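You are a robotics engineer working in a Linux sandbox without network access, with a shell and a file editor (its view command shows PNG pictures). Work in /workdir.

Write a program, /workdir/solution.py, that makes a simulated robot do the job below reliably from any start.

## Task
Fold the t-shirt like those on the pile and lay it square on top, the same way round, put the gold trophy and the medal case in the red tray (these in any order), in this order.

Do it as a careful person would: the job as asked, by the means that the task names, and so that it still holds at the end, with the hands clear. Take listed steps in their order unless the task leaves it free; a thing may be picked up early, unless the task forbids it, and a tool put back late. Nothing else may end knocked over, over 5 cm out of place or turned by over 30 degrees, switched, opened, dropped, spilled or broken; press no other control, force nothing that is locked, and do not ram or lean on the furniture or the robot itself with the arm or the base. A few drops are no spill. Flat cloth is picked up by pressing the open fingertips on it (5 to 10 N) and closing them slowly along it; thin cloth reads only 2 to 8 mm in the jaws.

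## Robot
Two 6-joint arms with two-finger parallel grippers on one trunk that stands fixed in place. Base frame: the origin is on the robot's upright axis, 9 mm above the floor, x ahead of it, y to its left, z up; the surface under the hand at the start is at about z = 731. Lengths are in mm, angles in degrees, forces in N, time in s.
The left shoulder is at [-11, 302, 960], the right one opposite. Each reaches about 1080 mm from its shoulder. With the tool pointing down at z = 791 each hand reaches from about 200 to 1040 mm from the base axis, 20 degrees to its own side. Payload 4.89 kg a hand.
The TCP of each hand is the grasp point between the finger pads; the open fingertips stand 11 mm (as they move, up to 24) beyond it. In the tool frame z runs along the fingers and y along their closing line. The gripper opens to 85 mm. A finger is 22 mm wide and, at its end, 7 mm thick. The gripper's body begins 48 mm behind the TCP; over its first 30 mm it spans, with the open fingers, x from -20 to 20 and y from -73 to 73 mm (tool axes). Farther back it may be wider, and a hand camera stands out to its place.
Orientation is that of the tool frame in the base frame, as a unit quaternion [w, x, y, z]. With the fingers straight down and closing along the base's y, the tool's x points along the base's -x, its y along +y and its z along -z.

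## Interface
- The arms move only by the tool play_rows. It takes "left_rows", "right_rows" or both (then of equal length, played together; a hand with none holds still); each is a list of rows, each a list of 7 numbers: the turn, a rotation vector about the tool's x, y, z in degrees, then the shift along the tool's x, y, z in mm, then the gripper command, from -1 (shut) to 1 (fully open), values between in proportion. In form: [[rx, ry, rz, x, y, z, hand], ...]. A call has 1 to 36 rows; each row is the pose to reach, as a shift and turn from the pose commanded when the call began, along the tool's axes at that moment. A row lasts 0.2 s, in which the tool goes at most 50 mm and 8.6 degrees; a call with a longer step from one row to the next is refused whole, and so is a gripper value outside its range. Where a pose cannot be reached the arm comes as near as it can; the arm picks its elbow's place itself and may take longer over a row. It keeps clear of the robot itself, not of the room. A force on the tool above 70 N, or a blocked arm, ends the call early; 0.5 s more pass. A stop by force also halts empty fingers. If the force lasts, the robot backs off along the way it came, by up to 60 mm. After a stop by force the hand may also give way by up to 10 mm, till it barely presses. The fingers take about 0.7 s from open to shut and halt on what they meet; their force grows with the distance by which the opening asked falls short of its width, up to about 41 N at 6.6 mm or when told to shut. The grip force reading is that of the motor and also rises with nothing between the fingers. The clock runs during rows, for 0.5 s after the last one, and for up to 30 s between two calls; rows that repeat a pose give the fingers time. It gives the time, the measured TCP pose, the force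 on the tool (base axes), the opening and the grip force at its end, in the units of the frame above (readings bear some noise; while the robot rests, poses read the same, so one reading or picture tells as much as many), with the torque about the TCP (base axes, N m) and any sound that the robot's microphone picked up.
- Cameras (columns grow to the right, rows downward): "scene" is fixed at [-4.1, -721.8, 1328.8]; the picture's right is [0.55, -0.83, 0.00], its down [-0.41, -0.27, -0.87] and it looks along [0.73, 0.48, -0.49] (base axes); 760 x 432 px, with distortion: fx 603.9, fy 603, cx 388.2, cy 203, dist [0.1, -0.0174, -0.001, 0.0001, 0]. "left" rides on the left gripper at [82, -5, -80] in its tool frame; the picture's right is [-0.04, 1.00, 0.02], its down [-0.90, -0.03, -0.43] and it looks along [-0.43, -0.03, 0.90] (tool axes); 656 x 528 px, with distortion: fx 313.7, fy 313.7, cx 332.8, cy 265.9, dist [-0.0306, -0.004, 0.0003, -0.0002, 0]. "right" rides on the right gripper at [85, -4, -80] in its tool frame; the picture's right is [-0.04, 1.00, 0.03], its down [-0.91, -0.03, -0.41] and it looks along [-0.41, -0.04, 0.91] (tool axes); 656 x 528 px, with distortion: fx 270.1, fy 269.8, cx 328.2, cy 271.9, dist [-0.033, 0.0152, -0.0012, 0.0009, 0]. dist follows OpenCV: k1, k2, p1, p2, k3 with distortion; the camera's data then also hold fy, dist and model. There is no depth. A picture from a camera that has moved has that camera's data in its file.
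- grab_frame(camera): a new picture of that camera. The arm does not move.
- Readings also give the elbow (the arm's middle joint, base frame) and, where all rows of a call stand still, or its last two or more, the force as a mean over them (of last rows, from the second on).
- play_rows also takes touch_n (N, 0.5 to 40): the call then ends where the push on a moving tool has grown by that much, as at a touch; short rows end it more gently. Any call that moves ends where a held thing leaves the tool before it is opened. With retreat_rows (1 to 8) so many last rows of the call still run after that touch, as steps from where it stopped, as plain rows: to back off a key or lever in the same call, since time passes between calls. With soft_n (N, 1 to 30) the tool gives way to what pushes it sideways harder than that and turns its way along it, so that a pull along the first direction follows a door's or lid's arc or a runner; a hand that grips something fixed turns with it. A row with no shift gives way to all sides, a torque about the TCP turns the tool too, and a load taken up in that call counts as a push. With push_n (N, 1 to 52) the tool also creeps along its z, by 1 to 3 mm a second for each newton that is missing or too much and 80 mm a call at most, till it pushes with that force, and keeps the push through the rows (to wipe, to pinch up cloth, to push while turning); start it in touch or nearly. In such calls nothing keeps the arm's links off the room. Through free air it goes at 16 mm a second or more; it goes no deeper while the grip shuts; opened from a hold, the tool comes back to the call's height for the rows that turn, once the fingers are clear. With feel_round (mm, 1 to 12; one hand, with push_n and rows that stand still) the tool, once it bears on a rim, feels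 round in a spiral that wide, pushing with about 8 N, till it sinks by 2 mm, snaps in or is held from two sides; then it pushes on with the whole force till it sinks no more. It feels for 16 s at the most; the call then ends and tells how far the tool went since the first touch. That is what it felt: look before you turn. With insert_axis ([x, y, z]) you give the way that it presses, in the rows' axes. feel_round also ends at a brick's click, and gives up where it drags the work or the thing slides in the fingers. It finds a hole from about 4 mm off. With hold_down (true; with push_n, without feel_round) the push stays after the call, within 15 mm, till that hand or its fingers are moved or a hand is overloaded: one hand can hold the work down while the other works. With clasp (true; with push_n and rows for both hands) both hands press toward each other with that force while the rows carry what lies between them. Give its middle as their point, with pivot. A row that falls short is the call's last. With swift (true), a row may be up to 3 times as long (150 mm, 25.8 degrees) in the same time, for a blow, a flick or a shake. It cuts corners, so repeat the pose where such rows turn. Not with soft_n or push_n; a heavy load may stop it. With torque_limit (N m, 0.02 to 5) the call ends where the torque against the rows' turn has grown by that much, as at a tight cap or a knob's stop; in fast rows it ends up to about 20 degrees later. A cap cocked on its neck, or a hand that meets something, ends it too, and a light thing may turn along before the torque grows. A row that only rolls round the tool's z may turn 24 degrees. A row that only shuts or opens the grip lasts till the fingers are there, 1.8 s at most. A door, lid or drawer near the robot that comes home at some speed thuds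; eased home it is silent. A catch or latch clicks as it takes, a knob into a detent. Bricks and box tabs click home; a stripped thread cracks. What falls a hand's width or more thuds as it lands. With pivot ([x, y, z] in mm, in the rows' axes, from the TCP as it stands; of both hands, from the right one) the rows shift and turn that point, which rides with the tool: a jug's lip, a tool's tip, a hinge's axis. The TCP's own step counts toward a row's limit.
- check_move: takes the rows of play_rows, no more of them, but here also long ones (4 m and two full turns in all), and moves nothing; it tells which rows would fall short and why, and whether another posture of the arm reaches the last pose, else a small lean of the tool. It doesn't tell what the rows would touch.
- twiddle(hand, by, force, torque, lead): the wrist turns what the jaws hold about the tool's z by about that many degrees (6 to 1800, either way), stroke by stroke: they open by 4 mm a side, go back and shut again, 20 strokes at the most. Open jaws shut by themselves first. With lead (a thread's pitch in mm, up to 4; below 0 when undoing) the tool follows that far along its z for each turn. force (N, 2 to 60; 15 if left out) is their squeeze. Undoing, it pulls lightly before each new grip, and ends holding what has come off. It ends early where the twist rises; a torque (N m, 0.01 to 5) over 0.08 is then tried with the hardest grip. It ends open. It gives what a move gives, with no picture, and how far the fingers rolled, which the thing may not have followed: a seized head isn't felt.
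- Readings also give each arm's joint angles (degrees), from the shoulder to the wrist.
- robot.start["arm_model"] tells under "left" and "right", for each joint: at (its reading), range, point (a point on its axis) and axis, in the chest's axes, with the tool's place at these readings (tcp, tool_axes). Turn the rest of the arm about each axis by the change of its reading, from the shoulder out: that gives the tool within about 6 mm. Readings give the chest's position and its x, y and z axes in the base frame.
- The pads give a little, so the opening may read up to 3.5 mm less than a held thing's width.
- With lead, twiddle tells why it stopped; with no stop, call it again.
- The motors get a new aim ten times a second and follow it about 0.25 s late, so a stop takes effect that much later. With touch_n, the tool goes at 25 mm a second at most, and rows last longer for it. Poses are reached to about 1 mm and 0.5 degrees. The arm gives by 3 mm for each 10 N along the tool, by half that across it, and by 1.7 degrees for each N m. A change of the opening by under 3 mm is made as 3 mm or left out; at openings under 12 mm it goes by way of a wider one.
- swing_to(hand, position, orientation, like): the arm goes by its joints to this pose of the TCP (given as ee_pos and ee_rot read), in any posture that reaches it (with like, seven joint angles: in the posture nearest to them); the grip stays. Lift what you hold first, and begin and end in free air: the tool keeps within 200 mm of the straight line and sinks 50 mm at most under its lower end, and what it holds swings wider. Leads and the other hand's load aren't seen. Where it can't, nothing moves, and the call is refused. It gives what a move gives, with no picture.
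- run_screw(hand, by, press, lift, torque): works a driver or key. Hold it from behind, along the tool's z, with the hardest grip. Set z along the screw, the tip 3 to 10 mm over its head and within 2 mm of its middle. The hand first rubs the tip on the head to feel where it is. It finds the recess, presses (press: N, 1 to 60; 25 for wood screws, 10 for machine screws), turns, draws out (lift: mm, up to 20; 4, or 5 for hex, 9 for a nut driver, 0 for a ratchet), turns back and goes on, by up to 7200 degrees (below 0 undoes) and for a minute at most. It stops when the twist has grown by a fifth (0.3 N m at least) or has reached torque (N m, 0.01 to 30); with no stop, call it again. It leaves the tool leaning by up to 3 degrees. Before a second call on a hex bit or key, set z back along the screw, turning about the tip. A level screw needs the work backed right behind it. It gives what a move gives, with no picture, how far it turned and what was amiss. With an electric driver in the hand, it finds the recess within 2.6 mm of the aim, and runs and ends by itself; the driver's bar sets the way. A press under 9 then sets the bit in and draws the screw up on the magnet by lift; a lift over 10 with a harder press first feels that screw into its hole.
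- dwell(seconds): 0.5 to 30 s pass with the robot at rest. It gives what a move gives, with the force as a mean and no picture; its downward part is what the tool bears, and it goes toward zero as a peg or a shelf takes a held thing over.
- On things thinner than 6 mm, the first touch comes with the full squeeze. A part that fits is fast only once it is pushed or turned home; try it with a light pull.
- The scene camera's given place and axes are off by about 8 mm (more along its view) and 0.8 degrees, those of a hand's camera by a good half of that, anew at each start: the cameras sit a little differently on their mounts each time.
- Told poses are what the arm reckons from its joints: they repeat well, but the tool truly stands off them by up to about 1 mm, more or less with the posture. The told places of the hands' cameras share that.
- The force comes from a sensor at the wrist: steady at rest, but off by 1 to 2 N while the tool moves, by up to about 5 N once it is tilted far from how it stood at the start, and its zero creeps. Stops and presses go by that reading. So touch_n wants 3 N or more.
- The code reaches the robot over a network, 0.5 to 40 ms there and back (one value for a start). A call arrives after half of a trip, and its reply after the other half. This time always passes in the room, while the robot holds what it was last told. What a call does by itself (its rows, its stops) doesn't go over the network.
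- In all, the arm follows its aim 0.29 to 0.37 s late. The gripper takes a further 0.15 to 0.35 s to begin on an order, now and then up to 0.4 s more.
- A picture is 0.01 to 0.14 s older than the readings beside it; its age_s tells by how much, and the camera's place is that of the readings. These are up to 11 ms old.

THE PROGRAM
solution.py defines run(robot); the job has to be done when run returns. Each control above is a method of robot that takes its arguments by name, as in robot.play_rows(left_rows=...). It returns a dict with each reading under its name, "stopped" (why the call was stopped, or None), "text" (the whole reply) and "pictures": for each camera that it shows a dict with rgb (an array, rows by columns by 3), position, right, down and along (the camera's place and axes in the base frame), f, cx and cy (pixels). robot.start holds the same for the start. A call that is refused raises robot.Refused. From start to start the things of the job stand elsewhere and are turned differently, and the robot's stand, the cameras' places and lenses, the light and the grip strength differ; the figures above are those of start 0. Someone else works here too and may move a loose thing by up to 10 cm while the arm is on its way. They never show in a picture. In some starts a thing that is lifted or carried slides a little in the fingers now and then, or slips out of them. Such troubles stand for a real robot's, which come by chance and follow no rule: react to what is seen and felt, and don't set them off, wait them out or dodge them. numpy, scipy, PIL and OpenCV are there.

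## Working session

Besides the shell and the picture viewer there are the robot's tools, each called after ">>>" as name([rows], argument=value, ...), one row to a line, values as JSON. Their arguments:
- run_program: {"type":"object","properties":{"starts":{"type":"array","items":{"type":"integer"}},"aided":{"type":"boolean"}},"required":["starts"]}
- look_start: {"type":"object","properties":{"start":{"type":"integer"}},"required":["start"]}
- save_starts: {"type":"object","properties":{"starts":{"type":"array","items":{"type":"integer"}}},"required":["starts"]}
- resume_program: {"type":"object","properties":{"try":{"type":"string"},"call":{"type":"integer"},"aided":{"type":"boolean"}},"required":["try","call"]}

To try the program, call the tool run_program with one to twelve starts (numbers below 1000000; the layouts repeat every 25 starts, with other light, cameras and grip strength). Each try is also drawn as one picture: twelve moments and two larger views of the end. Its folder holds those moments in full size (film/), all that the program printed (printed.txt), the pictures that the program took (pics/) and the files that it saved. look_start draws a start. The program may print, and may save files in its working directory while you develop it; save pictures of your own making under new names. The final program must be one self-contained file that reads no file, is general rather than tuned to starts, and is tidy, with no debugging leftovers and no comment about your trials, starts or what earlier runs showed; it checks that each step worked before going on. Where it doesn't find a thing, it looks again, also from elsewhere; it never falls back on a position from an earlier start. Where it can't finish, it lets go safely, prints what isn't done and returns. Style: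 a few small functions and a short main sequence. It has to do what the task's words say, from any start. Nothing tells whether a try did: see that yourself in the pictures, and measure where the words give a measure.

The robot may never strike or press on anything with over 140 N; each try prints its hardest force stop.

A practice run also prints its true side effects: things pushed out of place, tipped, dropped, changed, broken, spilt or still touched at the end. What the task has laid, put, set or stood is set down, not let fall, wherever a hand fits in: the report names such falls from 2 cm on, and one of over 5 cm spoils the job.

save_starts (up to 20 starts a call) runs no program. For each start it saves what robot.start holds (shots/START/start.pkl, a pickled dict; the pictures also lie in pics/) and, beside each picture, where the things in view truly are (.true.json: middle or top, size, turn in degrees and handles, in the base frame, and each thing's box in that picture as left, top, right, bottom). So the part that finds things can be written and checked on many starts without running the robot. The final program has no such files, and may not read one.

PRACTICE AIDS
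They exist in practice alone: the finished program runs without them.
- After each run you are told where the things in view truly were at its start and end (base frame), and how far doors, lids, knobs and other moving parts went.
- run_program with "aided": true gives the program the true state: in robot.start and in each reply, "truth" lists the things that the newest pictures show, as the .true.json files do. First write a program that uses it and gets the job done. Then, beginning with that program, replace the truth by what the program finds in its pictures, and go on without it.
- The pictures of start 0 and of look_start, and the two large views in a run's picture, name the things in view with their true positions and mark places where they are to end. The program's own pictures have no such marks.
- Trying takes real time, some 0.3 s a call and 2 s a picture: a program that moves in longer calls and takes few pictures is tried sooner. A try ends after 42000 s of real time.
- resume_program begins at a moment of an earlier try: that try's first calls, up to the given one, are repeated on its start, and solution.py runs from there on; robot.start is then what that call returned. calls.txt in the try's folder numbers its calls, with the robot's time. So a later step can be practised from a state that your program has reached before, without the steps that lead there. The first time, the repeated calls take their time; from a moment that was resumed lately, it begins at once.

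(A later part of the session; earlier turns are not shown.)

>>> run_program(starts=[1,2,3,6,9,10,13,17,18,20,21,23])

```text
start 1: the program crashed; ended at 0 s after 0 calls; force stops 0; side effects: none; picture: runs/009_start1/film.png
truly, at the start (base frame, mm): green t-shirt middle [578.0, 179.0, 758.0], its own corners (two of the hem, then the upper outer ends) [[354.0, 19.0, 755.0], [350.0, 353.0, 755.0], [724.0, 363.0, 754.0], [704.0, -55.0, 755.0]], the middle of its top edge [720.0, 142.0, 768.0], 93% lying open; gold trophy middle [750.0, -151.0, 786.0], turned -171.0 degrees; prize tray top [701.0, -342.0, 757.0], turned 89.0 degrees; medal case middle [661.0, -183.0, 763.0], turned 96.0 degrees; cream folding board middle [574.0, 193.0, 750.0], turned -88.0 degrees; folded green t-shirt middle [461.0, -276.0, 784.0], turned -87.0 degrees; folded green t-shirt middle [471.0, -273.0, 763.0], turned -89.0 degrees; white shirt board middle [466.0, -271.0, 750.0], turned -88.0 degrees; red tray middle [701.0, -342.0, 764.0], turned 89.0 degrees; small prize board middle [690.0, -270.0, 750.0], turned -90.0 degrees; orange duster middle [867.0, -342.0, 771.0], its own corners [[880.0, -323.0, 754.0], [945.0, -396.0, 757.0], [914.0, -304.0, 794.0], [764.0, -241.0, 777.0]], 32% lying open
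truly, at the end (base frame, mm): green t-shirt middle [578.0, 179.0, 758.0], its own corners (two of the hem, then the upper outer ends) [[354.0, 19.0, 755.0], [350.0, 353.0, 755.0], [724.0, 363.0, 754.0], [704.0, -55.0, 755.0]], the middle of its top edge [720.0, 142.0, 768.0], 93% lying open; gold trophy middle [750.0, -151.0, 786.0], turned -171.0 degrees; prize tray top [701.0, -342.0, 757.0], turned 89.0 degrees; medal case middle [661.0, -183.0, 763.0], turned 96.0 degrees; cream folding board middle [574.0, 193.0, 750.0], turned -88.0 degrees; folded green t-shirt middle [461.0, -276.0, 784.0], turned -87.0 degrees; folded green t-shirt middle [471.0, -273.0, 763.0], turned -89.0 degrees; white shirt board middle [466.0, -271.0, 750.0], turned -88.0 degrees; red tray middle [701.0, -342.0, 764.0], turned 89.0 degrees; small prize board middle [690.0, -270.0, 750.0], turned -90.0 degrees; orange duster middle [867.0, -342.0, 771.0], its own corners [[880.0, -323.0, 754.0], [945.0, -396.0, 757.0], [914.0, -304.0, 794.0], [764.0, -241.0, 777.0]], 32% lying open
Traceback (most recent call last):
  File "solution.py", line 701, in run
    def run(robot): _run(Logged(robot))
                    ~~~~^^^^^^^^^^^^^^^
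  File "solution.py", line 670, in run
    rig = Rig(robot)
          ^^^
NameError: name 'Rig' is not defined

start 2: the program crashed; ended at 0 s after 0 calls; force stops 0; side effects: none; picture: runs/009_start2/film.png
truly, at the start (base frame, mm): green t-shirt middle [699.0, 233.0, 757.0], its own corners (two of the hem, then the upper outer ends) [[485.0, 57.0, 755.0], [460.0, 390.0, 755.0], [836.0, 429.0, 754.0], [839.0, 3.0, 755.0]], the middle of its top edge [817.0, 203.0, 764.0], 93% lying open; gold trophy middle [899.0, -107.0, 789.0], turned 41.0 degrees; prize tray top [837.0, -278.0, 757.0], turned 94.0 degrees; medal case middle [806.0, -119.0, 763.0], turned 165.0 degrees; folded green t-shirt middle [618.0, -202.0, 784.0], turned -81.0 degrees; folded green t-shirt middle [629.0, -195.0, 763.0], turned -84.0 degrees; white shirt board middle [623.0, -196.0, 750.0], turned -82.0 degrees; red tray middle [837.0, -278.0, 763.0], turned 94.0 degrees; small prize board middle [848.0, -207.0, 750.0], turned -87.0 degrees; cream folding board middle [695.0, 243.0, 750.0], turned -85.0 degrees; orange duster middle [1020.0, -277.0, 771.0], its own corners [[1034.0, -259.0, 754.0], [1100.0, -329.0, 757.0], [1066.0, -244.0, 807.0], [921.0, -175.0, 793.0]], 31% lying open
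truly, at the end (base frame, mm): green t-shirt middle [699.0, 233.0, 757.0], its own corners (two of the hem, then the upper outer ends) [[485.0, 57.0, 755.0], [460.0, 390.0, 755.0], [836.0, 429.0, 754.0], [839.0, 3.0, 755.0]], the middle of its top edge [817.0, 203.0, 764.0], 93% lying open; gold trophy middle [899.0, -107.0, 789.0], turned 41.0 degrees; prize tray top [837.0, -278.0, 757.0], turned 94.0 degrees; medal case middle [806.0, -119.0, 763.0], turned 165.0 degrees; folded green t-shirt middle [618.0, -202.0, 784.0], turned -81.0 degrees; folded green t-shirt middle [629.0, -195.0, 763.0], turned -84.0 degrees; white shirt board middle [623.0, -196.0, 750.0], turned -82.0 degrees; red tray middle [837.0, -278.0, 763.0], turned 94.0 degrees; small prize board middle [848.0, -207.0, 750.0], turned -87.0 degrees; cream folding board middle [695.0, 243.0, 750.0], turned -85.0 degrees; orange duster middle [1020.0, -277.0, 771.0], its own corners [[1034.0, -259.0, 754.0], [1100.0, -329.0, 757.0], [1066.0, -244.0, 807.0], [921.0, -175.0, 793.0]], 31% lying open
Traceback (most recent call last):
  File "solution.py", line 701, in run
    def run(robot): _run(Logged(robot))
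                    ~~~~^^^^^^^^^^^^^^^
  File "solution.py", line 670, in run
    rig = Rig(robot)
          ^^^
NameError: name 'Rig' is not defined

start 3: the program crashed; ended at 0 s after 0 calls; force stops 0; side effects: none; picture: runs/009_start3/film.png
truly, at the start (base frame, mm): green t-shirt middle [526.0, 79.0, 743.0], its own corners (two of the hem, then the upper outer ends) [[287.0, -69.0, 741.0], [307.0, 263.0, 741.0], [604.0, 168.0, 763.0], [630.0, -171.0, 741.0]], the middle of its top edge [728.0, 75.0, 741.0], 98% lying open; gold trophy middle [660.0, -323.0, 772.0], turned 177.0 degrees; prize tray top [641.0, -453.0, 743.0], turned 89.0 degrees; medal case middle [732.0, -263.0, 748.0], turned -33.0 degrees; red tray middle [641.0, -453.0, 751.0], turned 89.0 degrees; cream folding board middle [521.0, 85.0, 736.0], turned -93.0 degrees; folded green t-shirt middle [415.0, -353.0, 771.0], turned -90.0 degrees; small prize board middle [643.0, -393.0, 736.0], turned -91.0 degrees; folded green t-shirt middle [425.0, -350.0, 750.0], turned -93.0 degrees; white shirt board middle [420.0, -349.0, 736.0], turned -91.0 degrees; orange duster middle [797.0, -472.0, 758.0], its own corners [[814.0, -455.0, 740.0], [871.0, -534.0, 743.0], [849.0, -437.0, 784.0], [705.0, -369.0, 750.0]], 31% lying open; blue dish middle [826.0, -479.0, 748.0], turned -90.0 degrees
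truly, at the end (base frame, mm): green t-shirt middle [526.0, 79.0, 743.0], its own corners (two of the hem, then the upper outer ends) [[287.0, -69.0, 741.0], [307.0, 263.0, 741.0], [604.0, 168.0, 763.0], [630.0, -171.0, 741.0]], the middle of its top edge [728.0, 75.0, 741.0], 98% lying open; gold trophy middle [660.0, -323.0, 772.0], turned 177.0 degrees; prize tray top [641.0, -453.0, 743.0], turned 89.0 degrees; medal case middle [732.0, -263.0, 748.0], turned -33.0 degrees; red tray middle [641.0, -453.0, 751.0], turned 89.0 degrees; cream folding board middle [521.0, 85.0, 736.0], turned -93.0 degrees; folded green t-shirt middle [415.0, -353.0, 771.0], turned -90.0 degrees; small prize board middle [643.0, -393.0, 736.0], turned -91.0 degrees; folded green t-shirt middle [425.0, -350.0, 750.0], turned -93.0 degrees; white shirt board middle [420.0, -349.0, 736.0], turned -91.0 degrees; orange duster middle [797.0, -472.0, 758.0], its own corners [[814.0, -455.0, 740.0], [871.0, -534.0, 743.0], [849.0, -437.0, 784.0], [705.0, -369.0, 750.0]], 31% lying open; blue dish middle [826.0, -479.0, 748.0], turned -90.0 degrees
Traceback (most recent call last):
  File "solution.py", line 701, in run
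    def run(robot): _run(Logged(robot))
                    ~~~~^^^^^^^^^^^^^^^
  File "solution.py", line 670, in run
    rig = Rig(robot)
          ^^^
NameError: name 'Rig' is not defined

start 6: the program crashed; ended at 0 s after 0 calls; force stops 0; side effects: none; picture: runs/009_start6/film.png
truly, at the start (base frame, mm): green t-shirt middle [633.0, 126.0, 751.0], its own corners (two of the hem, then the upper outer ends) [[416.0, -57.0, 749.0], [394.0, 276.0, 749.0], [740.0, 369.0, 749.0], [774.0, -102.0, 750.0]], the middle of its top edge [818.0, 159.0, 749.0], 100% lying open; gold trophy middle [703.0, -302.0, 783.0], turned -63.0 degrees; prize tray top [705.0, -440.0, 752.0], turned 91.0 degrees; medal case middle [759.0, -248.0, 758.0], turned -38.0 degrees; cream folding board middle [614.0, 117.0, 745.0], turned -88.0 degrees; red tray middle [705.0, -440.0, 759.0], turned 91.0 degrees; folded green t-shirt middle [480.0, -332.0, 779.0], turned -88.0 degrees; folded green t-shirt middle [490.0, -328.0, 758.0], turned -91.0 degrees; small prize board middle [710.0, -361.0, 745.0], turned -91.0 degrees; white shirt board middle [485.0, -327.0, 745.0], turned -90.0 degrees; orange duster middle [881.0, -401.0, 766.0], its own corners [[894.0, -385.0, 748.0], [952.0, -464.0, 752.0], [938.0, -378.0, 802.0], [796.0, -286.0, 790.0]], 30% lying open; blue dish middle [907.0, -410.0, 757.0], turned -91.0 degrees
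truly, at the end (base frame, mm): green t-shirt middle [633.0, 126.0, 751.0], its own corners (two of the hem, then the upper outer ends) [[416.0, -57.0, 749.0], [394.0, 276.0, 749.0], [740.0, 369.0, 749.0], [774.0, -102.0, 750.0]], the middle of its top edge [818.0, 159.0, 749.0], 100% lying open; gold trophy middle [703.0, -302.0, 783.0], turned -63.0 degrees; prize tray top [705.0, -440.0, 752.0], turned 91.0 degrees; medal case middle [759.0, -248.0, 758.0], turned -38.0 degrees; cream folding board middle [614.0, 117.0, 745.0], turned -88.0 degrees; red tray middle [705.0, -440.0, 759.0], turned 91.0 degrees; folded green t-shirt middle [480.0, -332.0, 779.0], turned -88.0 degrees; folded green t-shirt middle [490.0, -328.0, 758.0], turned -91.0 degrees; small prize board middle [710.0, -361.0, 745.0], turned -91.0 degrees; white shirt board middle [485.0, -327.0, 745.0], turned -90.0 degrees; orange duster middle [881.0, -401.0, 766.0], its own corners [[894.0, -385.0, 748.0], [952.0, -464.0, 752.0], [938.0, -378.0, 802.0], [796.0, -286.0, 790.0]], 30% lying open; blue dish middle [907.0, -410.0, 757.0], turned -91.0 degrees
Traceback (most recent call last):
  File "solution.py", line 701, in run
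    def run(robot): _run(Logged(robot))
                    ~~~~^^^^^^^^^^^^^^^
  File "solution.py", line 670, in run
    rig = Rig(robot)
          ^^^
NameError: name 'Rig' is not defined

start 9: the program crashed; ended at 0 s after 0 calls; force stops 0; side effects: none; picture: runs/009_start9/film.png
truly, at the start (base frame, mm): green t-shirt middle [468.0, 138.0, 747.0], its own corners (two of the hem, then the upper outer ends) [[231.0, -23.0, 745.0], [384.0, 182.0, 764.0], [580.0, 392.0, 746.0], [577.0, -112.0, 746.0]], the middle of its top edge [666.0, 139.0, 746.0], 98% lying open; gold trophy middle [570.0, -239.0, 777.0], turned 79.0 degrees; prize tray top [561.0, -394.0, 748.0], turned 90.0 degrees; medal case middle [638.0, -167.0, 754.0], turned 165.0 degrees; red tray middle [561.0, -394.0, 755.0], turned 90.0 degrees; small prize board middle [561.0, -310.0, 741.0], turned -92.0 degrees; folded green t-shirt middle [340.0, -295.0, 775.0], turned -84.0 degrees; cream folding board middle [458.0, 141.0, 741.0], turned -90.0 degrees; folded green t-shirt middle [352.0, -287.0, 754.0], turned -87.0 degrees; white shirt board middle [345.0, -290.0, 741.0], turned -86.0 degrees; orange duster middle [725.0, -369.0, 762.0], its own corners [[743.0, -354.0, 745.0], [793.0, -438.0, 748.0], [780.0, -347.0, 799.0], [638.0, -256.0, 775.0]], 31% lying open; blue dish middle [754.0, -379.0, 752.0], turned -97.0 degrees
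truly, at the end (base frame, mm): green t-shirt middle [468.0, 138.0, 747.0], its own corners (two of the hem, then the upper outer ends) [[231.0, -23.0, 745.0], [384.0, 182.0, 764.0], [580.0, 392.0, 746.0], [577.0, -112.0, 746.0]], the middle of its top edge [666.0, 139.0, 746.0], 98% lying open; gold trophy middle [570.0, -239.0, 777.0], turned 79.0 degrees; prize tray top [561.0, -394.0, 748.0], turned 90.0 degrees; medal case middle [638.0, -167.0, 754.0], turned 165.0 degrees; red tray middle [561.0, -394.0, 755.0], turned 90.0 degrees; small prize board middle [561.0, -310.0, 741.0], turned -92.0 degrees; folded green t-shirt middle [340.0, -295.0, 775.0], turned -84.0 degrees; cream folding board middle [458.0, 141.0, 741.0], turned -90.0 degrees; folded green t-shirt middle [352.0, -287.0, 754.0], turned -87.0 degrees; white shirt board middle [345.0, -290.0, 741.0], turned -86.0 degrees; orange duster middle [725.0, -369.0, 762.0], its own corners [[743.0, -354.0, 745.0], [793.0, -438.0, 748.0], [780.0, -347.0, 799.0], [638.0, -256.0, 775.0]], 31% lying open; blue dish middle [754.0, -379.0, 752.0], turned -97.0 degrees
Traceback (most recent call last):
  File "solution.py", line 701, in run
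    def run(robot): _run(Logged(robot))
                    ~~~~^^^^^^^^^^^^^^^
  File "solution.py", line 670, in run
    rig = Rig(robot)
          ^^^
NameError: name 'Rig' is not defined

start 10: the program crashed; ended at 0 s after 0 calls; force stops 0; side effects: none; picture: runs/009_start10/film.png
truly, at the start (base frame, mm): green t-shirt middle [544.0, 70.0, 739.0], its own corners (two of the hem, then the upper outer ends) [[360.0, -74.0, 738.0], [323.0, 249.0, 738.0], [676.0, 313.0, 739.0], [634.0, -189.0, 739.0]], the middle of its top edge [744.0, 55.0, 738.0], 100% lying open; gold trophy middle [683.0, -281.0, 772.0], turned 121.0 degrees; prize tray top [615.0, -421.0, 741.0], turned 88.0 degrees; medal case middle [598.0, -239.0, 748.0], turned -17.0 degrees; cream folding board middle [537.0, 74.0, 734.0], turned -95.0 degrees; red tray middle [615.0, -421.0, 749.0], turned 88.0 degrees; orange duster middle [758.0, -471.0, 756.0], its own corners [[775.0, -458.0, 738.0], [823.0, -543.0, 741.0], [810.0, -446.0, 793.0], [682.0, -351.0, 760.0]], 31% lying open; small prize board middle [611.0, -373.0, 734.0], turned -96.0 degrees; folded green t-shirt middle [388.0, -341.0, 769.0], turned -97.0 degrees; blue dish middle [786.0, -483.0, 746.0], turned -100.0 degrees; folded green t-shirt middle [398.0, -340.0, 747.0], turned -100.0 degrees
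truly, at the end (base frame, mm): green t-shirt middle [544.0, 70.0, 739.0], its own corners (two of the hem, then the upper outer ends) [[360.0, -74.0, 738.0], [323.0, 249.0, 738.0], [676.0, 313.0, 739.0], [634.0, -189.0, 739.0]], the middle of its top edge [744.0, 55.0, 738.0], 100% lying open; gold trophy middle [683.0, -281.0, 772.0], turned 121.0 degrees; prize tray top [615.0, -421.0, 741.0], turned 88.0 degrees; medal case middle [598.0, -239.0, 748.0], turned -17.0 degrees; cream folding board middle [537.0, 74.0, 734.0], turned -95.0 degrees; red tray middle [615.0, -421.0, 749.0], turned 88.0 degrees; orange duster middle [758.0, -471.0, 756.0], its own corners [[775.0, -458.0, 738.0], [823.0, -543.0, 741.0], [810.0, -446.0, 793.0], [682.0, -351.0, 760.0]], 31% lying open; small prize board middle [611.0, -373.0, 734.0], turned -96.0 degrees; folded green t-shirt middle [388.0, -341.0, 769.0], turned -97.0 degrees; blue dish middle [786.0, -483.0, 746.0], turned -100.0 degrees; folded green t-shirt middle [398.0, -340.0, 747.0], turned -100.0 degrees
Traceback (most recent call last):
  File "solution.py", line 701, in run
    def run(robot): _run(Logged(robot))
                    ~~~~^^^^^^^^^^^^^^^
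  File "solution.py", line 670, in run
    rig = Rig(robot)
          ^^^
NameError: name 'Rig' is not defined

start 13: the program crashed; ended at 0 s after 0 calls; force stops 0; side effects: none; picture: runs/009_start13/film.png
truly, at the start (base frame, mm): green t-shirt middle [694.0, 35.0, 746.0], its own corners (two of the hem, then the upper outer ends) [[456.0, -109.0, 743.0], [490.0, 222.0, 743.0], [848.0, 265.0, 745.0], [770.0, -219.0, 760.0]], the middle of its top edge [753.0, 45.0, 756.0], 88% lying open; gold trophy middle [751.0, -261.0, 774.0], turned 85.0 degrees; prize tray top [752.0, -485.0, 746.0], turned 80.0 degrees; medal case middle [830.0, -310.0, 751.0], turned 161.0 degrees; folded green t-shirt middle [546.0, -377.0, 772.0], turned -97.0 degrees; folded green t-shirt middle [556.0, -376.0, 751.0], turned -100.0 degrees; white shirt board middle [552.0, -373.0, 738.0], turned -98.0 degrees; red tray middle [752.0, -485.0, 753.0], turned 80.0 degrees; cream folding board middle [697.0, 33.0, 738.0], turned -96.0 degrees; small prize board middle [765.0, -416.0, 739.0], turned -100.0 degrees
truly, at the end (base frame, mm): green t-shirt middle [694.0, 35.0, 746.0], its own corners (two of the hem, then the upper outer ends) [[456.0, -109.0, 743.0], [490.0, 222.0, 743.0], [848.0, 265.0, 745.0], [770.0, -219.0, 760.0]], the middle of its top edge [753.0, 45.0, 756.0], 88% lying open; gold trophy middle [751.0, -261.0, 774.0], turned 85.0 degrees; prize tray top [752.0, -485.0, 746.0], turned 80.0 degrees; medal case middle [830.0, -310.0, 751.0], turned 161.0 degrees; folded green t-shirt middle [546.0, -377.0, 772.0], turned -97.0 degrees; folded green t-shirt middle [556.0, -376.0, 751.0], turned -100.0 degrees; white shirt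 board middle [552.0, -373.0, 738.0], turned -98.0 degrees; red tray middle [752.0, -485.0, 753.0], turned 80.0 degrees; cream folding board middle [697.0, 33.0, 738.0], turned -96.0 degrees; small prize board middle [765.0, -416.0, 739.0], turned -100.0 degrees
Traceback (most recent call last):
  File "solution.py", line 701, in run
    def run(robot): _run(Logged(robot))
                    ~~~~^^^^^^^^^^^^^^^
  File "solution.py", line 670, in run
    rig = Rig(robot)
          ^^^
NameError: name 'Rig' is not defined

start 17: the program crashed; ended at 0 s after 0 calls; force stops 0; side effects: none; picture: runs/009_start17/film.png
truly, at the start (base frame, mm): green t-shirt middle [603.0, 22.0, 746.0], its own corners (two of the hem, then the upper outer ends) [[352.0, -114.0, 745.0], [402.0, 214.0, 745.0], [759.0, 243.0, 745.0], [630.0, -50.0, 759.0]], the middle of its top edge [803.0, -19.0, 745.0], 96% lying open; gold trophy middle [632.0, -373.0, 780.0], turned -6.0 degrees; prize tray top [613.0, -494.0, 747.0], turned 79.0 degrees; medal case middle [686.0, -317.0, 753.0], turned 23.0 degrees; folded green t-shirt middle [414.0, -407.0, 774.0], turned -106.0 degrees; folded green t-shirt middle [423.0, -412.0, 753.0], turned -109.0 degrees; cream folding board middle [601.0, 17.0, 740.0], turned -98.0 degrees; white shirt board middle [420.0, -404.0, 740.0], turned -107.0 degrees; red tray middle [613.0, -494.0, 754.0], turned 79.0 degrees; small prize board middle [626.0, -430.0, 740.0], turned -101.0 degrees
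truly, at the end (base frame, mm): green t-shirt middle [603.0, 22.0, 746.0], its own corners (two of the hem, then the upper outer ends) [[352.0, -114.0, 745.0], [402.0, 214.0, 745.0], [759.0, 243.0, 745.0], [630.0, -50.0, 759.0]], the middle of its top edge [803.0, -19.0, 745.0], 96% lying open; gold trophy middle [632.0, -373.0, 780.0], turned -6.0 degrees; prize tray top [613.0, -494.0, 747.0], turned 79.0 degrees; medal case middle [686.0, -317.0, 753.0], turned 23.0 degrees; folded green t-shirt middle [414.0, -407.0, 774.0], turned -106.0 degrees; folded green t-shirt middle [423.0, -412.0, 753.0], turned -109.0 degrees; cream folding board middle [601.0, 17.0, 740.0], turned -98.0 degrees; white shirt board middle [420.0, -404.0, 740.0], turned -107.0 degrees; red tray middle [613.0, -494.0, 754.0], turned 79.0 degrees; small prize board middle [626.0, -430.0, 740.0], turned -101.0 degrees
Traceback (most recent call last):
  File "solution.py", line 701, in run
    def run(robot): _run(Logged(robot))
                    ~~~~^^^^^^^^^^^^^^^
  File "solution.py", line 670, in run
    rig = Rig(robot)
          ^^^
NameError: name 'Rig' is not defined

start 18: the program crashed; ended at 0 s after 0 calls; force stops 0; side effects: none; picture: runs/009_start18/film.png
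truly, at the start (base frame, mm): green t-shirt middle [545.0, 126.0, 757.0], its own corners (two of the hem, then the upper outer ends) [[319.0, -51.0, 756.0], [442.0, 159.0, 760.0], [636.0, 388.0, 756.0], [672.0, -115.0, 756.0]], the middle of its top edge [741.0, 143.0, 756.0], 97% lying open; gold trophy middle [663.0, -291.0, 786.0], turned 27.0 degrees; prize tray top [662.0, -408.0, 757.0], turned 90.0 degrees; medal case middle [623.0, -238.0, 764.0], turned 95.0 degrees; folded green t-shirt middle [429.0, -331.0, 785.0], turned -90.0 degrees; folded green t-shirt middle [439.0, -329.0, 764.0], turned -93.0 degrees; white shirt board middle [434.0, -326.0, 751.0], turned -91.0 degrees; cream folding board middle [533.0, 128.0, 751.0], turned -86.0 degrees; red tray middle [662.0, -408.0, 764.0], turned 90.0 degrees; small prize board middle [649.0, -344.0, 750.0], turned -87.0 degrees; orange duster middle [819.0, -416.0, 773.0], its own corners [[832.0, -402.0, 755.0], [896.0, -474.0, 758.0], [868.0, -380.0, 807.0], [722.0, -312.0, 774.0]], 31% lying open; blue dish middle [848.0, -422.0, 763.0], turned -89.0 degrees
truly, at the end (base frame, mm): green t-shirt middle [545.0, 126.0, 757.0], its own corners (two of the hem, then the upper outer ends) [[319.0, -51.0, 756.0], [442.0, 159.0, 760.0], [636.0, 388.0, 756.0], [672.0, -115.0, 756.0]], the middle of its top edge [741.0, 143.0, 756.0], 97% lying open; gold trophy middle [663.0, -291.0, 786.0], turned 27.0 degrees; prize tray top [662.0, -408.0, 757.0], turned 90.0 degrees; medal case middle [623.0, -238.0, 764.0], turned 95.0 degrees; folded green t-shirt middle [429.0, -331.0, 785.0], turned -90.0 degrees; folded green t-shirt middle [439.0, -329.0, 764.0], turned -93.0 degrees; white shirt board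 middle [434.0, -326.0, 751.0], turned -91.0 degrees; cream folding board middle [533.0, 128.0, 751.0], turned -86.0 degrees; red tray middle [662.0, -408.0, 764.0], turned 90.0 degrees; small prize board middle [649.0, -344.0, 750.0], turned -87.0 degrees; orange duster middle [819.0, -416.0, 773.0], its own corners [[832.0, -402.0, 755.0], [896.0, -474.0, 758.0], [868.0, -380.0, 807.0], [722.0, -312.0, 774.0]], 31% lying open; blue dish middle [848.0, -422.0, 763.0], turned -89.0 degrees
Traceback (most recent call last):
  File "solution.py", line 701, in run
    def run(robot): _run(Logged(robot))
                    ~~~~^^^^^^^^^^^^^^^
  File "solution.py", line 670, in run
    rig = Rig(robot)
          ^^^
NameError: name 'Rig' is not defined

start 20: the program crashed; ended at 0 s after 0 calls; force stops 0; side effects: none; picture: runs/009_start20/film.png
truly, at the start (base frame, mm): green t-shirt middle [596.0, -27.0, 742.0], its own corners (two of the hem, then the upper outer ends) [[512.0, -90.0, 758.0], [391.0, 174.0, 741.0], [748.0, 200.0, 741.0], [657.0, -297.0, 741.0]], the middle of its top edge [789.0, -65.0, 741.0], 97% lying open; gold trophy middle [590.0, -462.0, 770.0], turned 114.0 degrees; prize tray top [556.0, -569.0, 742.0], turned 69.0 degrees; medal case middle [611.0, -389.0, 749.0], turned -15.0 degrees; cream folding board middle [584.0, -27.0, 736.0], turned -100.0 degrees; red tray middle [556.0, -569.0, 749.0], turned 69.0 degrees; folded green t-shirt middle [378.0, -421.0, 770.0], turned -109.0 degrees; folded green t-shirt middle [387.0, -426.0, 749.0], turned -112.0 degrees; small prize board middle [577.0, -501.0, 736.0], turned -107.0 degrees; white shirt board middle [384.0, -418.0, 736.0], turned -110.0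 degrees; orange duster middle [718.0, -641.0, 758.0], its own corners [[735.0, -633.0, 740.0], [778.0, -717.0, 743.0], [773.0, -617.0, 788.0], [650.0, -521.0, 756.0]], 32% lying open; blue dish middle [745.0, -656.0, 747.0], turned -103.0 degrees
truly, at the end (base frame, mm): green t-shirt middle [596.0, -27.0, 742.0], its own corners (two of the hem, then the upper outer ends) [[512.0, -90.0, 758.0], [391.0, 174.0, 741.0], [748.0, 200.0, 741.0], [657.0, -297.0, 741.0]], the middle of its top edge [789.0, -65.0, 741.0], 97% lying open; gold trophy middle [590.0, -462.0, 770.0], turned 114.0 degrees; prize tray top [556.0, -569.0, 742.0], turned 69.0 degrees; medal case middle [611.0, -389.0, 749.0], turned -15.0 degrees; cream folding board middle [584.0, -27.0, 736.0], turned -100.0 degrees; red tray middle [556.0, -569.0, 749.0], turned 69.0 degrees; folded green t-shirt middle [378.0, -421.0, 770.0], turned -109.0 degrees; folded green t-shirt middle [387.0, -426.0, 749.0], turned -112.0 degrees; small prize board middle [577.0, -501.0, 736.0], turned -107.0 degrees; white shirt board middle [384.0, -418.0, 736.0], turned -110.0 degrees; orange duster middle [718.0, -641.0, 758.0], its own corners [[735.0, -633.0, 740.0], [778.0, -717.0, 743.0], [773.0, -617.0, 788.0], [650.0, -521.0, 756.0]], 32% lying open; blue dish middle [745.0, -656.0, 747.0], turned -103.0 degrees
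Traceback (most recent call last):
  File "solution.py", line 701, in run
    def run(robot): _run(Logged(robot))
                    ~~~~^^^^^^^^^^^^^^^
  File "solution.py", line 670, in run
    rig = Rig(robot)
          ^^^
NameError: name 'Rig' is not defined

start 21: the program crashed; ended at 0 s after 0 calls; force stops 0; side effects: none; picture: runs/009_start21/film.png
truly, at the start (base frame, mm): green t-shirt middle [643.0, 90.0, 753.0], its own corners (two of the hem, then the upper outer ends) [[492.0, 60.0, 763.0], [432.0, 282.0, 753.0], [786.0, 325.0, 752.0], [724.0, -176.0, 753.0]], the middle of its top edge [842.0, 64.0, 752.0], 100% lying open; gold trophy middle [709.0, -322.0, 784.0], turned 110.0 degrees; prize tray top [690.0, -443.0, 753.0], turned 85.0 degrees; medal case middle [685.0, -261.0, 760.0], turned -6.0 degrees; cream folding board middle [635.0, 89.0, 747.0], turned -97.0 degrees; folded green t-shirt middle [470.0, -320.0, 781.0], turned -89.0 degrees; folded green t-shirt middle [482.0, -312.0, 760.0], turned -92.0 degrees; white shirt board middle [475.0, -315.0, 747.0], turned -90.0 degrees; red tray middle [690.0, -443.0, 760.0], turned 85.0 degrees; small prize board middle [696.0, -374.0, 747.0], turned -95.0 degrees; orange duster middle [849.0, -470.0, 768.0], its own corners [[868.0, -454.0, 751.0], [919.0, -537.0, 754.0], [902.0, -439.0, 795.0], [758.0, -360.0, 788.0]], 31% lying open
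truly, at the end (base frame, mm): green t-shirt middle [643.0, 90.0, 753.0], its own corners (two of the hem, then the upper outer ends) [[492.0, 60.0, 763.0], [432.0, 282.0, 753.0], [786.0, 325.0, 752.0], [724.0, -176.0, 753.0]], the middle of its top edge [842.0, 64.0, 752.0], 100% lying open; gold trophy middle [709.0, -322.0, 784.0], turned 110.0 degrees; prize tray top [690.0, -443.0, 753.0], turned 85.0 degrees; medal case middle [685.0, -261.0, 760.0], turned -6.0 degrees; cream folding board middle [635.0, 89.0, 747.0], turned -97.0 degrees; folded green t-shirt middle [470.0, -320.0, 781.0], turned -89.0 degrees; folded green t-shirt middle [482.0, -312.0, 760.0], turned -92.0 degrees; white shirt board middle [475.0, -315.0, 747.0], turned -90.0 degrees; red tray middle [690.0, -443.0, 760.0], turned 85.0 degrees; small prize board middle [696.0, -374.0, 747.0], turned -95.0 degrees; orange duster middle [849.0, -470.0, 768.0], its own corners [[868.0, -454.0, 751.0], [919.0, -537.0, 754.0], [902.0, -439.0, 795.0], [758.0, -360.0, 788.0]], 31% lying open
Traceback (most recent call last):
  File "solution.py", line 701, in run
    def run(robot): _run(Logged(robot))
                    ~~~~^^^^^^^^^^^^^^^
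  File "solution.py", line 670, in run
    rig = Rig(robot)
          ^^^
NameError: name 'Rig' is not defined

start 23: the program crashed; ended at 0 s after 0 calls; force stops 0; side effects: none; picture: runs/009_start23/film.png
truly, at the start (base frame, mm): green t-shirt middle [654.0, 151.0, 758.0], its own corners (two of the hem, then the upper outer ends) [[564.0, 120.0, 770.0], [399.0, 280.0, 756.0], [732.0, 412.0, 757.0], [796.0, -89.0, 757.0]], the middle of its top edge [852.0, 173.0, 756.0], 97% lying open; gold trophy middle [731.0, -239.0, 791.0], turned -139.0 degrees; prize tray top [761.0, -362.0, 758.0], turned 97.0 degrees; medal case middle [769.0, -170.0, 765.0], turned -9.0 degrees; folded green t-shirt middle [525.0, -329.0, 785.0], turned -90.0 degrees; cream folding board middle [645.0, 146.0, 751.0], turned -83.0 degrees; red tray middle [761.0, -362.0, 765.0], turned 97.0 degrees; folded green t-shirt middle [535.0, -329.0, 764.0], turned -93.0 degrees; white shirt board middle [530.0, -325.0, 751.0], turned -91.0 degrees; small prize board middle [752.0, -289.0, 751.0], turned -83.0 degrees; orange duster middle [910.0, -384.0, 773.0], its own corners [[925.0, -367.0, 755.0], [988.0, -441.0, 758.0], [958.0, -349.0, 810.0], [808.0, -281.0, 779.0]], 32% lying open; blue dish middle [940.0, -390.0, 763.0], turned -88.0 degrees
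truly, at the end (base frame, mm): green t-shirt middle [654.0, 151.0, 758.0], its own corners (two of the hem, then the upper outer ends) [[564.0, 120.0, 770.0], [399.0, 280.0, 756.0], [732.0, 412.0, 757.0], [796.0, -89.0, 757.0]], the middle of its top edge [852.0, 173.0, 756.0], 97% lying open; gold trophy middle [731.0, -239.0, 791.0], turned -139.0 degrees; prize tray top [761.0, -362.0, 758.0], turned 97.0 degrees; medal case middle [769.0, -170.0, 765.0], turned -9.0 degrees; folded green t-shirt middle [525.0, -329.0, 785.0], turned -90.0 degrees; cream folding board middle [645.0, 146.0, 751.0], turned -83.0 degrees; red tray middle [761.0, -362.0, 765.0], turned 97.0 degrees; folded green t-shirt middle [535.0, -329.0, 764.0], turned -93.0 degrees; white shirt board middle [530.0, -325.0, 751.0], turned -91.0 degrees; small prize board middle [752.0, -289.0, 751.0], turned -83.0 degrees; orange duster middle [910.0, -384.0, 773.0], its own corners [[925.0, -367.0, 755.0], [988.0, -441.0, 758.0], [958.0, -349.0, 810.0], [808.0, -281.0, 779.0]], 32% lying open; blue dish middle [940.0, -390.0, 763.0], turned -88.0 degrees
Traceback (most recent call last):
  File "solution.py", line 701, in run
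    def run(robot): _run(Logged(robot))
                    ~~~~^^^^^^^^^^^^^^^
  File "solution.py", line 670, in run
    rig = Rig(robot)
          ^^^
NameError: name 'Rig' is not defined
```

```bash
cd /workdir/dev && ls && cat build.sh && cat p_head.py && cat p_motion.py
```

```text
build.sh
e1.py
e2.py
e3.py
e4.py
e5.py
e6.py
e7.py
lib0.py
logs.py
mont.py
o9.npy
p_cloth.py
p_find.py
p_head.py
p_look.py
p_motion.py
p_prize.py
p_shape.py
p_vision.py
show.py
t_cal.py
t_prize.py
truth.py
vis.py
x_common.py
x_log.py
#!/bin/sh
# build.sh [extra files]: debug build;  build.sh final: clean build
cd /workdir/dev; P="p_head.py p_motion.py p_vision.py p_shape.py p_look.py p_cloth.py p_find.py p_prize.py"
if [ "$1" = final ]; then cat $P | grep -v '# debug$' > ../solution.py; else cat $P "$@" x_log.py > ../solution.py; fi
cd .. && python3 -c "import solution" && wc -l solution.py
"""Folds a t-shirt onto its pile, then puts a trophy and a medal case into a tray."""
from collections import namedtuple

import cv2
import numpy as np
from scipy.ndimage import gaussian_filter1d, map_coordinates, median_filter
from scipy.optimize import least_squares
from scipy.spatial import cKDTree
from scipy.spatial.transform import Rotation as Rot

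HANDS = ("left", "right")
OPEN = 85.0                      # the widest opening of the jaws
TIP = 24.0                       # how far the shut fingertips stand beyond the TCP
ARM = 800.0                      # the usable stretch of upper arm and forearm
ELBOW_ROOM = 290.0               # how far the wrist has to stay from its arm's upright axis
WRIST = (133.0, 100.0, 242.0)    # the wrist's three links, out to the TCP
TABLE = 745.0                    # the rough height of the work, till it has been felt
CLOTH = 3.0                      # the height of the flat shirt's outline over the board
PILE_RIM = 31.0                  # the height of the pile's outline over the board
PILE_TOP = 10.0                  # the height of its top over that outline
CARRY = 36.0                     # how high a prize is lifted to clear the tray's rim
TROPHY = 68.0                    # about how tall the trophy is

# Half the outline of a spread t-shirt, from the hem's middle to the neck; x runs toward the neck.
HALF_SHIRT = np.array([(-227, 0), (-227, 167), (32, 169), (21, 204), (110, 259), (167, 171), (210, 69),
                       (223, 52), (211, 24), (208, 0)], float)

# ---------------------------------------------------------------- moving

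class Trouble(Exception):
    """A step that could not be done."""


Pose = namedtuple("Pose", "tip rot gap")    # the shut fingertips' place, the tool's turn, the opening


class Frame:
    """A level frame: an origin in the base frame and a turn about the upright."""

    def __init__(self, origin, yaw):
        self.origin, self.yaw = np.array(origin, float), yaw
        self.turn = Rot.from_euler("z", yaw, degrees=True)

    def point(self, x, y, z=0.0):
        return self.origin + self.turn.apply([x, y, z])

    def local(self, points):
        return (np.asarray(points)[..., :2] - self.origin[:2]) @ self.turn.as_matrix()[:2, :2]

    def move(self, ways, step=46.0, **how):
        """Takes the hands through their poses together, a row or more for each. Tells whether they got through."""
        paths = {hand: [self.pose(hand)] for hand in ways}
        for aims in zip(*ways.values()):
            legs = {hand: (paths[hand][-1], self.in_reach(hand, aim)) for hand, aim in zip(ways, aims)}
            count = max(rows_needed(a, b, step) for a, b in legs.values())
            for hand, (a, b) in legs.items():
                paths[hand] += [between(a, b, (i + 1) / count) for i in range(count)]
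        for first in range(1, max(map(len, paths.values())), 36):
            parts = {hand: path[first:first + 36] for hand, path in paths.items()}
            self.state = self.robot.play_rows(**{hand + "_rows": self.rows(hand, parts[hand]) for hand in ways}, **how)
            if self.state["stopped"] or "out of reach" in self.state["text"]:
                return False
            self.gap.update({hand: part[-1].gap for hand, part in parts.items()})
        return True

    def travel(self, aims):
        """Takes the hands up over all that stands on the table, across, and down to these poses."""
        def high(pose):
            return raised(pose, max(0.0, TABLE + 120 - pose.tip[2]))

        def way(hand):
            now, aim = self.pose(hand), aims[hand]
            return [aim] * 3 if np.hypot(*(now.tip - aim.tip)[:2]) < 50 else [high(now), high(aim), aim]

        return (self.move({hand: way(hand) for hand in aims})
                or all([self.move({hand: way(hand)}) for hand in [*aims, *aims]][len(aims):]))

    def lift(self, hands, by, step=20.0):
        return self.move({hand: [raised(self.pose(hand), by)] for hand in hands}, step)

    def press(self, hands, force):
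        """Lets the hands sink till they bear on what is under them."""
        for _ in range(12):
            self.move({hand: [self.pose(hand)] * 6 for hand in hands}, push_n=force)
            if all(self.state[hand + "_wrist_force"][2] > 0.65 * force for hand in hands):
                return
        raise Trouble("nothing is felt under the fingers")
```

```bash
cd /workdir && sed -n 1,220p runs/008_start0/solution.py
```

```text
"""Folds a t-shirt onto its pile, then puts a trophy and a medal case into a tray."""
from collections import namedtuple

import cv2
import numpy as np
from scipy.ndimage import gaussian_filter1d, map_coordinates
from scipy.optimize import least_squares
from scipy.spatial import cKDTree
from scipy.spatial.transform import Rotation as Rot

HANDS = ("left", "right")
OPEN = 85.0                      # the widest opening of the jaws
TIP = 24.0                       # how far the shut fingertips stand beyond the TCP
ARM = 800.0                      # the usable stretch of upper arm and forearm
ELBOW_ROOM = 290.0               # how far the wrist has to stay from its arm's upright axis
WRIST = (133.0, 100.0, 242.0)    # the wrist's three links, out to the TCP
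TABLE = 745.0                    # the rough height of the work, till it has been felt
CLOTH = 3.0                      # the height of the flat shirt's outline over the board

# Half the outline of a spread t-shirt, from the hem's middle to the neck; x runs toward the neck.
HALF_SHIRT = np.array([(-227, 0), (-227, 167), (32, 169), (21, 204), (110, 259), (167, 171), (210, 69),
                       (223, 52), (211, 24), (208, 0)], float)

# ---------------------------------------------------------------- moving

class Trouble(Exception):
    """A step that could not be done."""


Pose = namedtuple("Pose", "tip rot gap")    # the shut fingertips' place, the tool's turn, the opening


class Frame:
    """A level frame: an origin in the base frame and a turn about the upright."""

    def __init__(self, origin, yaw):
        self.origin, self.yaw = np.array(origin, float), yaw
        self.turn = Rot.from_euler("z", yaw, degrees=True)

    def point(self, x, y, z=0.0):
        return self.origin + self.turn.apply([x, y, z])

    def local(self, points):
        return (np.asarray(points)[..., :2] - self.origin[:2]) @ self.turn.as_matrix()[:2, :2]

    def moved(self, x, y, yaw=0.0, z=0.0):
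        return Frame(self.point(x, y, z), self.yaw + yaw)

    def pose(self, x, y, z, gap, yaw=0.0, lean=(0.0, 0.0)):
        """Fingers down at this point; the wrist leans toward the level vector lean, in degrees."""
        tilt = Rot.from_rotvec([-lean[1], lean[0], 0], degrees=True)
        return Pose(self.point(x, y, z), self.turn * tilt * Rot.from_euler("yz", [180, yaw], degrees=True), gap)


def tcp(pose):
    return pose.tip - pose.rot.apply([0, 0, TIP])


def between(a, b, share):
    turn = Rot.from_rotvec((a.rot.inv() * b.rot).as_rotvec() * share)
    return Pose(a.tip + (b.tip - a.tip) * share, a.rot * turn, a.gap + (b.gap - a.gap) * share)


def raised(pose, by):
    return pose._replace(tip=pose.tip + [0, 0, by])


class Rig:
    """The robot, driven by fingertip poses in the base frame."""

    def __init__(self, robot):
        self.robot, self.state = robot, robot.start
        self.gap = {hand: self.opening(hand) for hand in HANDS}
        self.fix = {hand: np.zeros(6) for hand in HANDS}
        self.base = {hand: np.add(robot.start["arm_model"][hand]["point"][0], robot.start["chest position"])
                     for hand in HANDS}

    def opening(self, hand):
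        return self.state[hand + "_opening"]

    def pose(self, hand):
        rot = Rot.from_quat(np.roll(self.state[hand + "_ee_rot"], -1))
        return Pose(self.state[hand + "_ee_pos"] + rot.apply([0, 0, TIP]), rot, self.gap[hand])

    def picture(self, hand):
        return remounted(self.robot.grab_frame(camera=hand)["pictures"][hand], self.fix[hand])

    def reaches(self, hand, pose):
        """Whether the pose puts the wrist neither too far from the arm's base nor too close to it."""
        along = pose.rot.apply([0, 0, 1])
        wrist = tcp(pose) - WRIST[2] * along - self.base[hand]
        if np.hypot(*wrist[:2]) < ELBOW_ROOM:
            return False
        offset = WRIST[0] * np.sign(self.base[hand][1])
        heading = np.arctan2(wrist[1], wrist[0]) + np.arcsin(offset / np.hypot(*wrist[:2]))
        across = np.array([-np.sin(heading), np.cos(heading), 0])
        link = np.cross(along, across)
        return np.linalg.norm(wrist + offset * across - WRIST[1] * link / np.linalg.norm(link)) < ARM

    def in_reach(self, hand, pose, level=False):
        """The pose, leant as far as the arm's reach needs; with level, both fingertips stay level."""
        axis = np.cross([0, 0, 1], self.base[hand] - pose.tip)
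        axis *= np.sign(np.linalg.norm(axis) - (ARM + ELBOW_ROOM) / 2)
        if level:
            closing = pose.rot.apply([0, 1, 0])
            axis = closing * np.sign(closing @ axis)
        for lean in range(0, 46):
            leant = pose._replace(rot=Rot.from_rotvec(axis / np.linalg.norm(axis) * lean, degrees=True) * pose.rot)
            if self.reaches(hand, leant):
                break
        return leant

    def rows(self, hand, poses):
        now = self.pose(hand)
        back = now.rot.inv()
        return [np.r_[(back * p.rot).as_rotvec(degrees=True), back.apply(tcp(p) - tcp(now)),
                      np.clip(2 * p.gap / OPEN - 1, -1, 1)].tolist() for p in poses]

    def move(self, ways, step=46.0, turn=8.0, **how):
        """Takes the hands through their poses together, a row or more for each. Tells why it stopped early."""
        paths = {hand: [self.pose(hand)] for hand in ways}
        for aims in zip(*ways.values()):
            legs = {hand: (paths[hand][-1], self.in_reach(hand, aim)) for hand, aim in zip(ways, aims)}
            count = 1 + int(max(max(np.linalg.norm(tcp(a) - tcp(b)) / step, np.linalg.norm(a.tip - b.tip) / step,
                                    np.degrees((a.rot.inv() * b.rot).magnitude()) / turn) for a, b in legs.values()))
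            for hand, (a, b) in legs.items():
                paths[hand] += [between(a, b, (i + 1) / count) for i in range(count)]
        for first in range(1, len(paths[hand]), 36):
            rows = {hand + "_rows": self.rows(hand, path[first:first + 36]) for hand, path in paths.items()}
            self.state = self.robot.play_rows(**rows, **how)
            self.gap.update({hand: path[first:first + 36][-1].gap for hand, path in paths.items()})
            if self.state["stopped"]:
                break
        return self.state["stopped"]

# ---------------------------------------------------------------- seeing

def camera_axes(pic):
    return np.stack([pic["right"], pic["down"], pic["along"]], 1)


def remounted(pic, fix):
    """The picture with its camera shifted (mm) and turned (degrees) along the camera's own axes."""
    axes = camera_axes(pic)
    right, down, along = (axes @ Rot.from_rotvec(fix[3:], degrees=True).as_matrix()).T
    return dict(pic, position=pic["position"] + axes @ fix[:3], right=right, down=down, along=along)


def to_pixels(pic, points):
    x, y, z = np.moveaxis((points - pic["position"]) @ camera_axes(pic), -1, 0)
    x, y = x / np.maximum(z, 1), y / np.maximum(z, 1)
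    k1, k2, p1, p2, k3 = pic["dist"]
    r = np.minimum(x * x + y * y, 3.5)
    gain = 1 + r * (k1 + r * (k2 + r * k3))
    return np.stack([pic["cx"] + pic["f"] * (x * gain + 2 * p1 * x * y + p2 * (r + 2 * x * x)),
                     pic["cy"] + pic["fy"] * (y * gain + 2 * p2 * x * y + p1 * (r + 2 * y * y))], -1)


def to_rays(pic, pixels):
    lens = np.array([[pic["f"], 0, pic["cx"]], [0, pic["fy"], pic["cy"]], [0, 0, 1]])
    flat = cv2.undistortPoints(np.array(pixels, float).reshape(-1, 1, 2), lens, np.array(pic["dist"]))
    return np.c_[flat[:, 0], np.ones(len(flat))] @ camera_axes(pic).T


def to_plane(pic, pixels, z):
    rays = to_rays(pic, pixels)
    reach = (z - pic["position"][2]) / np.minimum(rays[:, 2:], -0.05)
    return (pic["position"] + rays * reach)[:, :2]


def cloth_mask(pic):
    """The green cloth, at twice the picture's resolution."""
    rgb = cv2.resize(cv2.GaussianBlur(pic["rgb"].astype(np.float32), (0, 0), 0.8), None, fx=2, fy=2)
    some = rgb[::8, ::8].reshape(-1, 3)
    pale = some[some.min(1) >= np.percentile(some.min(1), 75)].mean(0) + 1
    r, g, b = np.moveaxis(rgb / pale, -1, 0)
    mask = (g - r > 0.17 * g + 0.02) & (g - b > 0.06 * g + 0.01)
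    return cv2.morphologyEx(mask.astype(np.uint8), cv2.MORPH_OPEN, np.ones((3, 3), np.uint8))


def cloth_outlines(pic):
    """The outlines of the larger green patches, in pixels."""
    found = cv2.findContours(cloth_mask(pic), cv2.RETR_EXTERNAL, cv2.CHAIN_APPROX_NONE)[0]
    return [sharpened(pic, gaussian_filter1d(c[:, 0] / 2 - 0.25, 3, axis=0, mode="wrap")[::2])
            for c in found if cv2.contourArea(c) > 6000]


def sharpened(pic, outline):
    """The outline, moved to where the picture's red rises most steeply from the cloth outward."""
    along = np.roll(outline, -2, 0) - np.roll(outline, 2, 0)
    out = along[:, ::-1] * [-1, 1] / (np.hypot(*along.T)[:, None] + 1e-9)
    steps = np.arange(-3, 3.1, 0.5)
    spots = outline[:, None] + out[:, None] * steps[:, None]
    red = map_coordinates(pic["rgb"][..., 0].astype(float), spots.T[::-1], order=1, mode="nearest").T
    rise = np.clip(np.gradient(red, axis=1), 0, None) ** 3 + 1
    return outline + out * gaussian_filter1d(rise @ steps / rise.sum(1), 1, mode="wrap")[:, None]


def nearest_outline(pic, z, point):
    """The outline (pixels) of the green patch that lies at this point of the plane, or close by."""
    def depth(outline):
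        return cv2.pointPolygonTest(np.float32(to_plane(pic, outline, z)), tuple(map(float, point[:2])), True)
    return max((o for o in cloth_outlines(pic) if depth(o) > -150), key=depth, default=None)


def off_line(points, line):
    """The signed distances of points from a closed line that is given as dense points."""
    index = cKDTree(line).query(points)[1]
    along = line[(index + 2) % len(line)] - line[index - 2]
    gap = points - line[index]
    return (gap[:, 0] * along[:, 1] - gap[:, 1] * along[:, 0]) / (np.hypot(*along.T) + 1e-9)


def calibrate(views, z):
    """The cameras' mounting errors that make all views of an outline at the height z agree."""
    def misfit(v, slack):
        fixes = dict(zip(HANDS, v.reshape(2, 6)))
        lines = [to_plane(remounted(pic, fixes[hand]), outline, z) for hand, pic, outline in views]
        gaps = np.concatenate([off_line(line[keep][::4], lines[0]) for line, keep in zip(lines[1:], clear[1:])])
        return np.r_[0.5 * gaps / np.sqrt(1 + (gaps / slack) ** 2), v / ([3, 3, 6, 0.3, 0.3, 0.3] * 2)]
```

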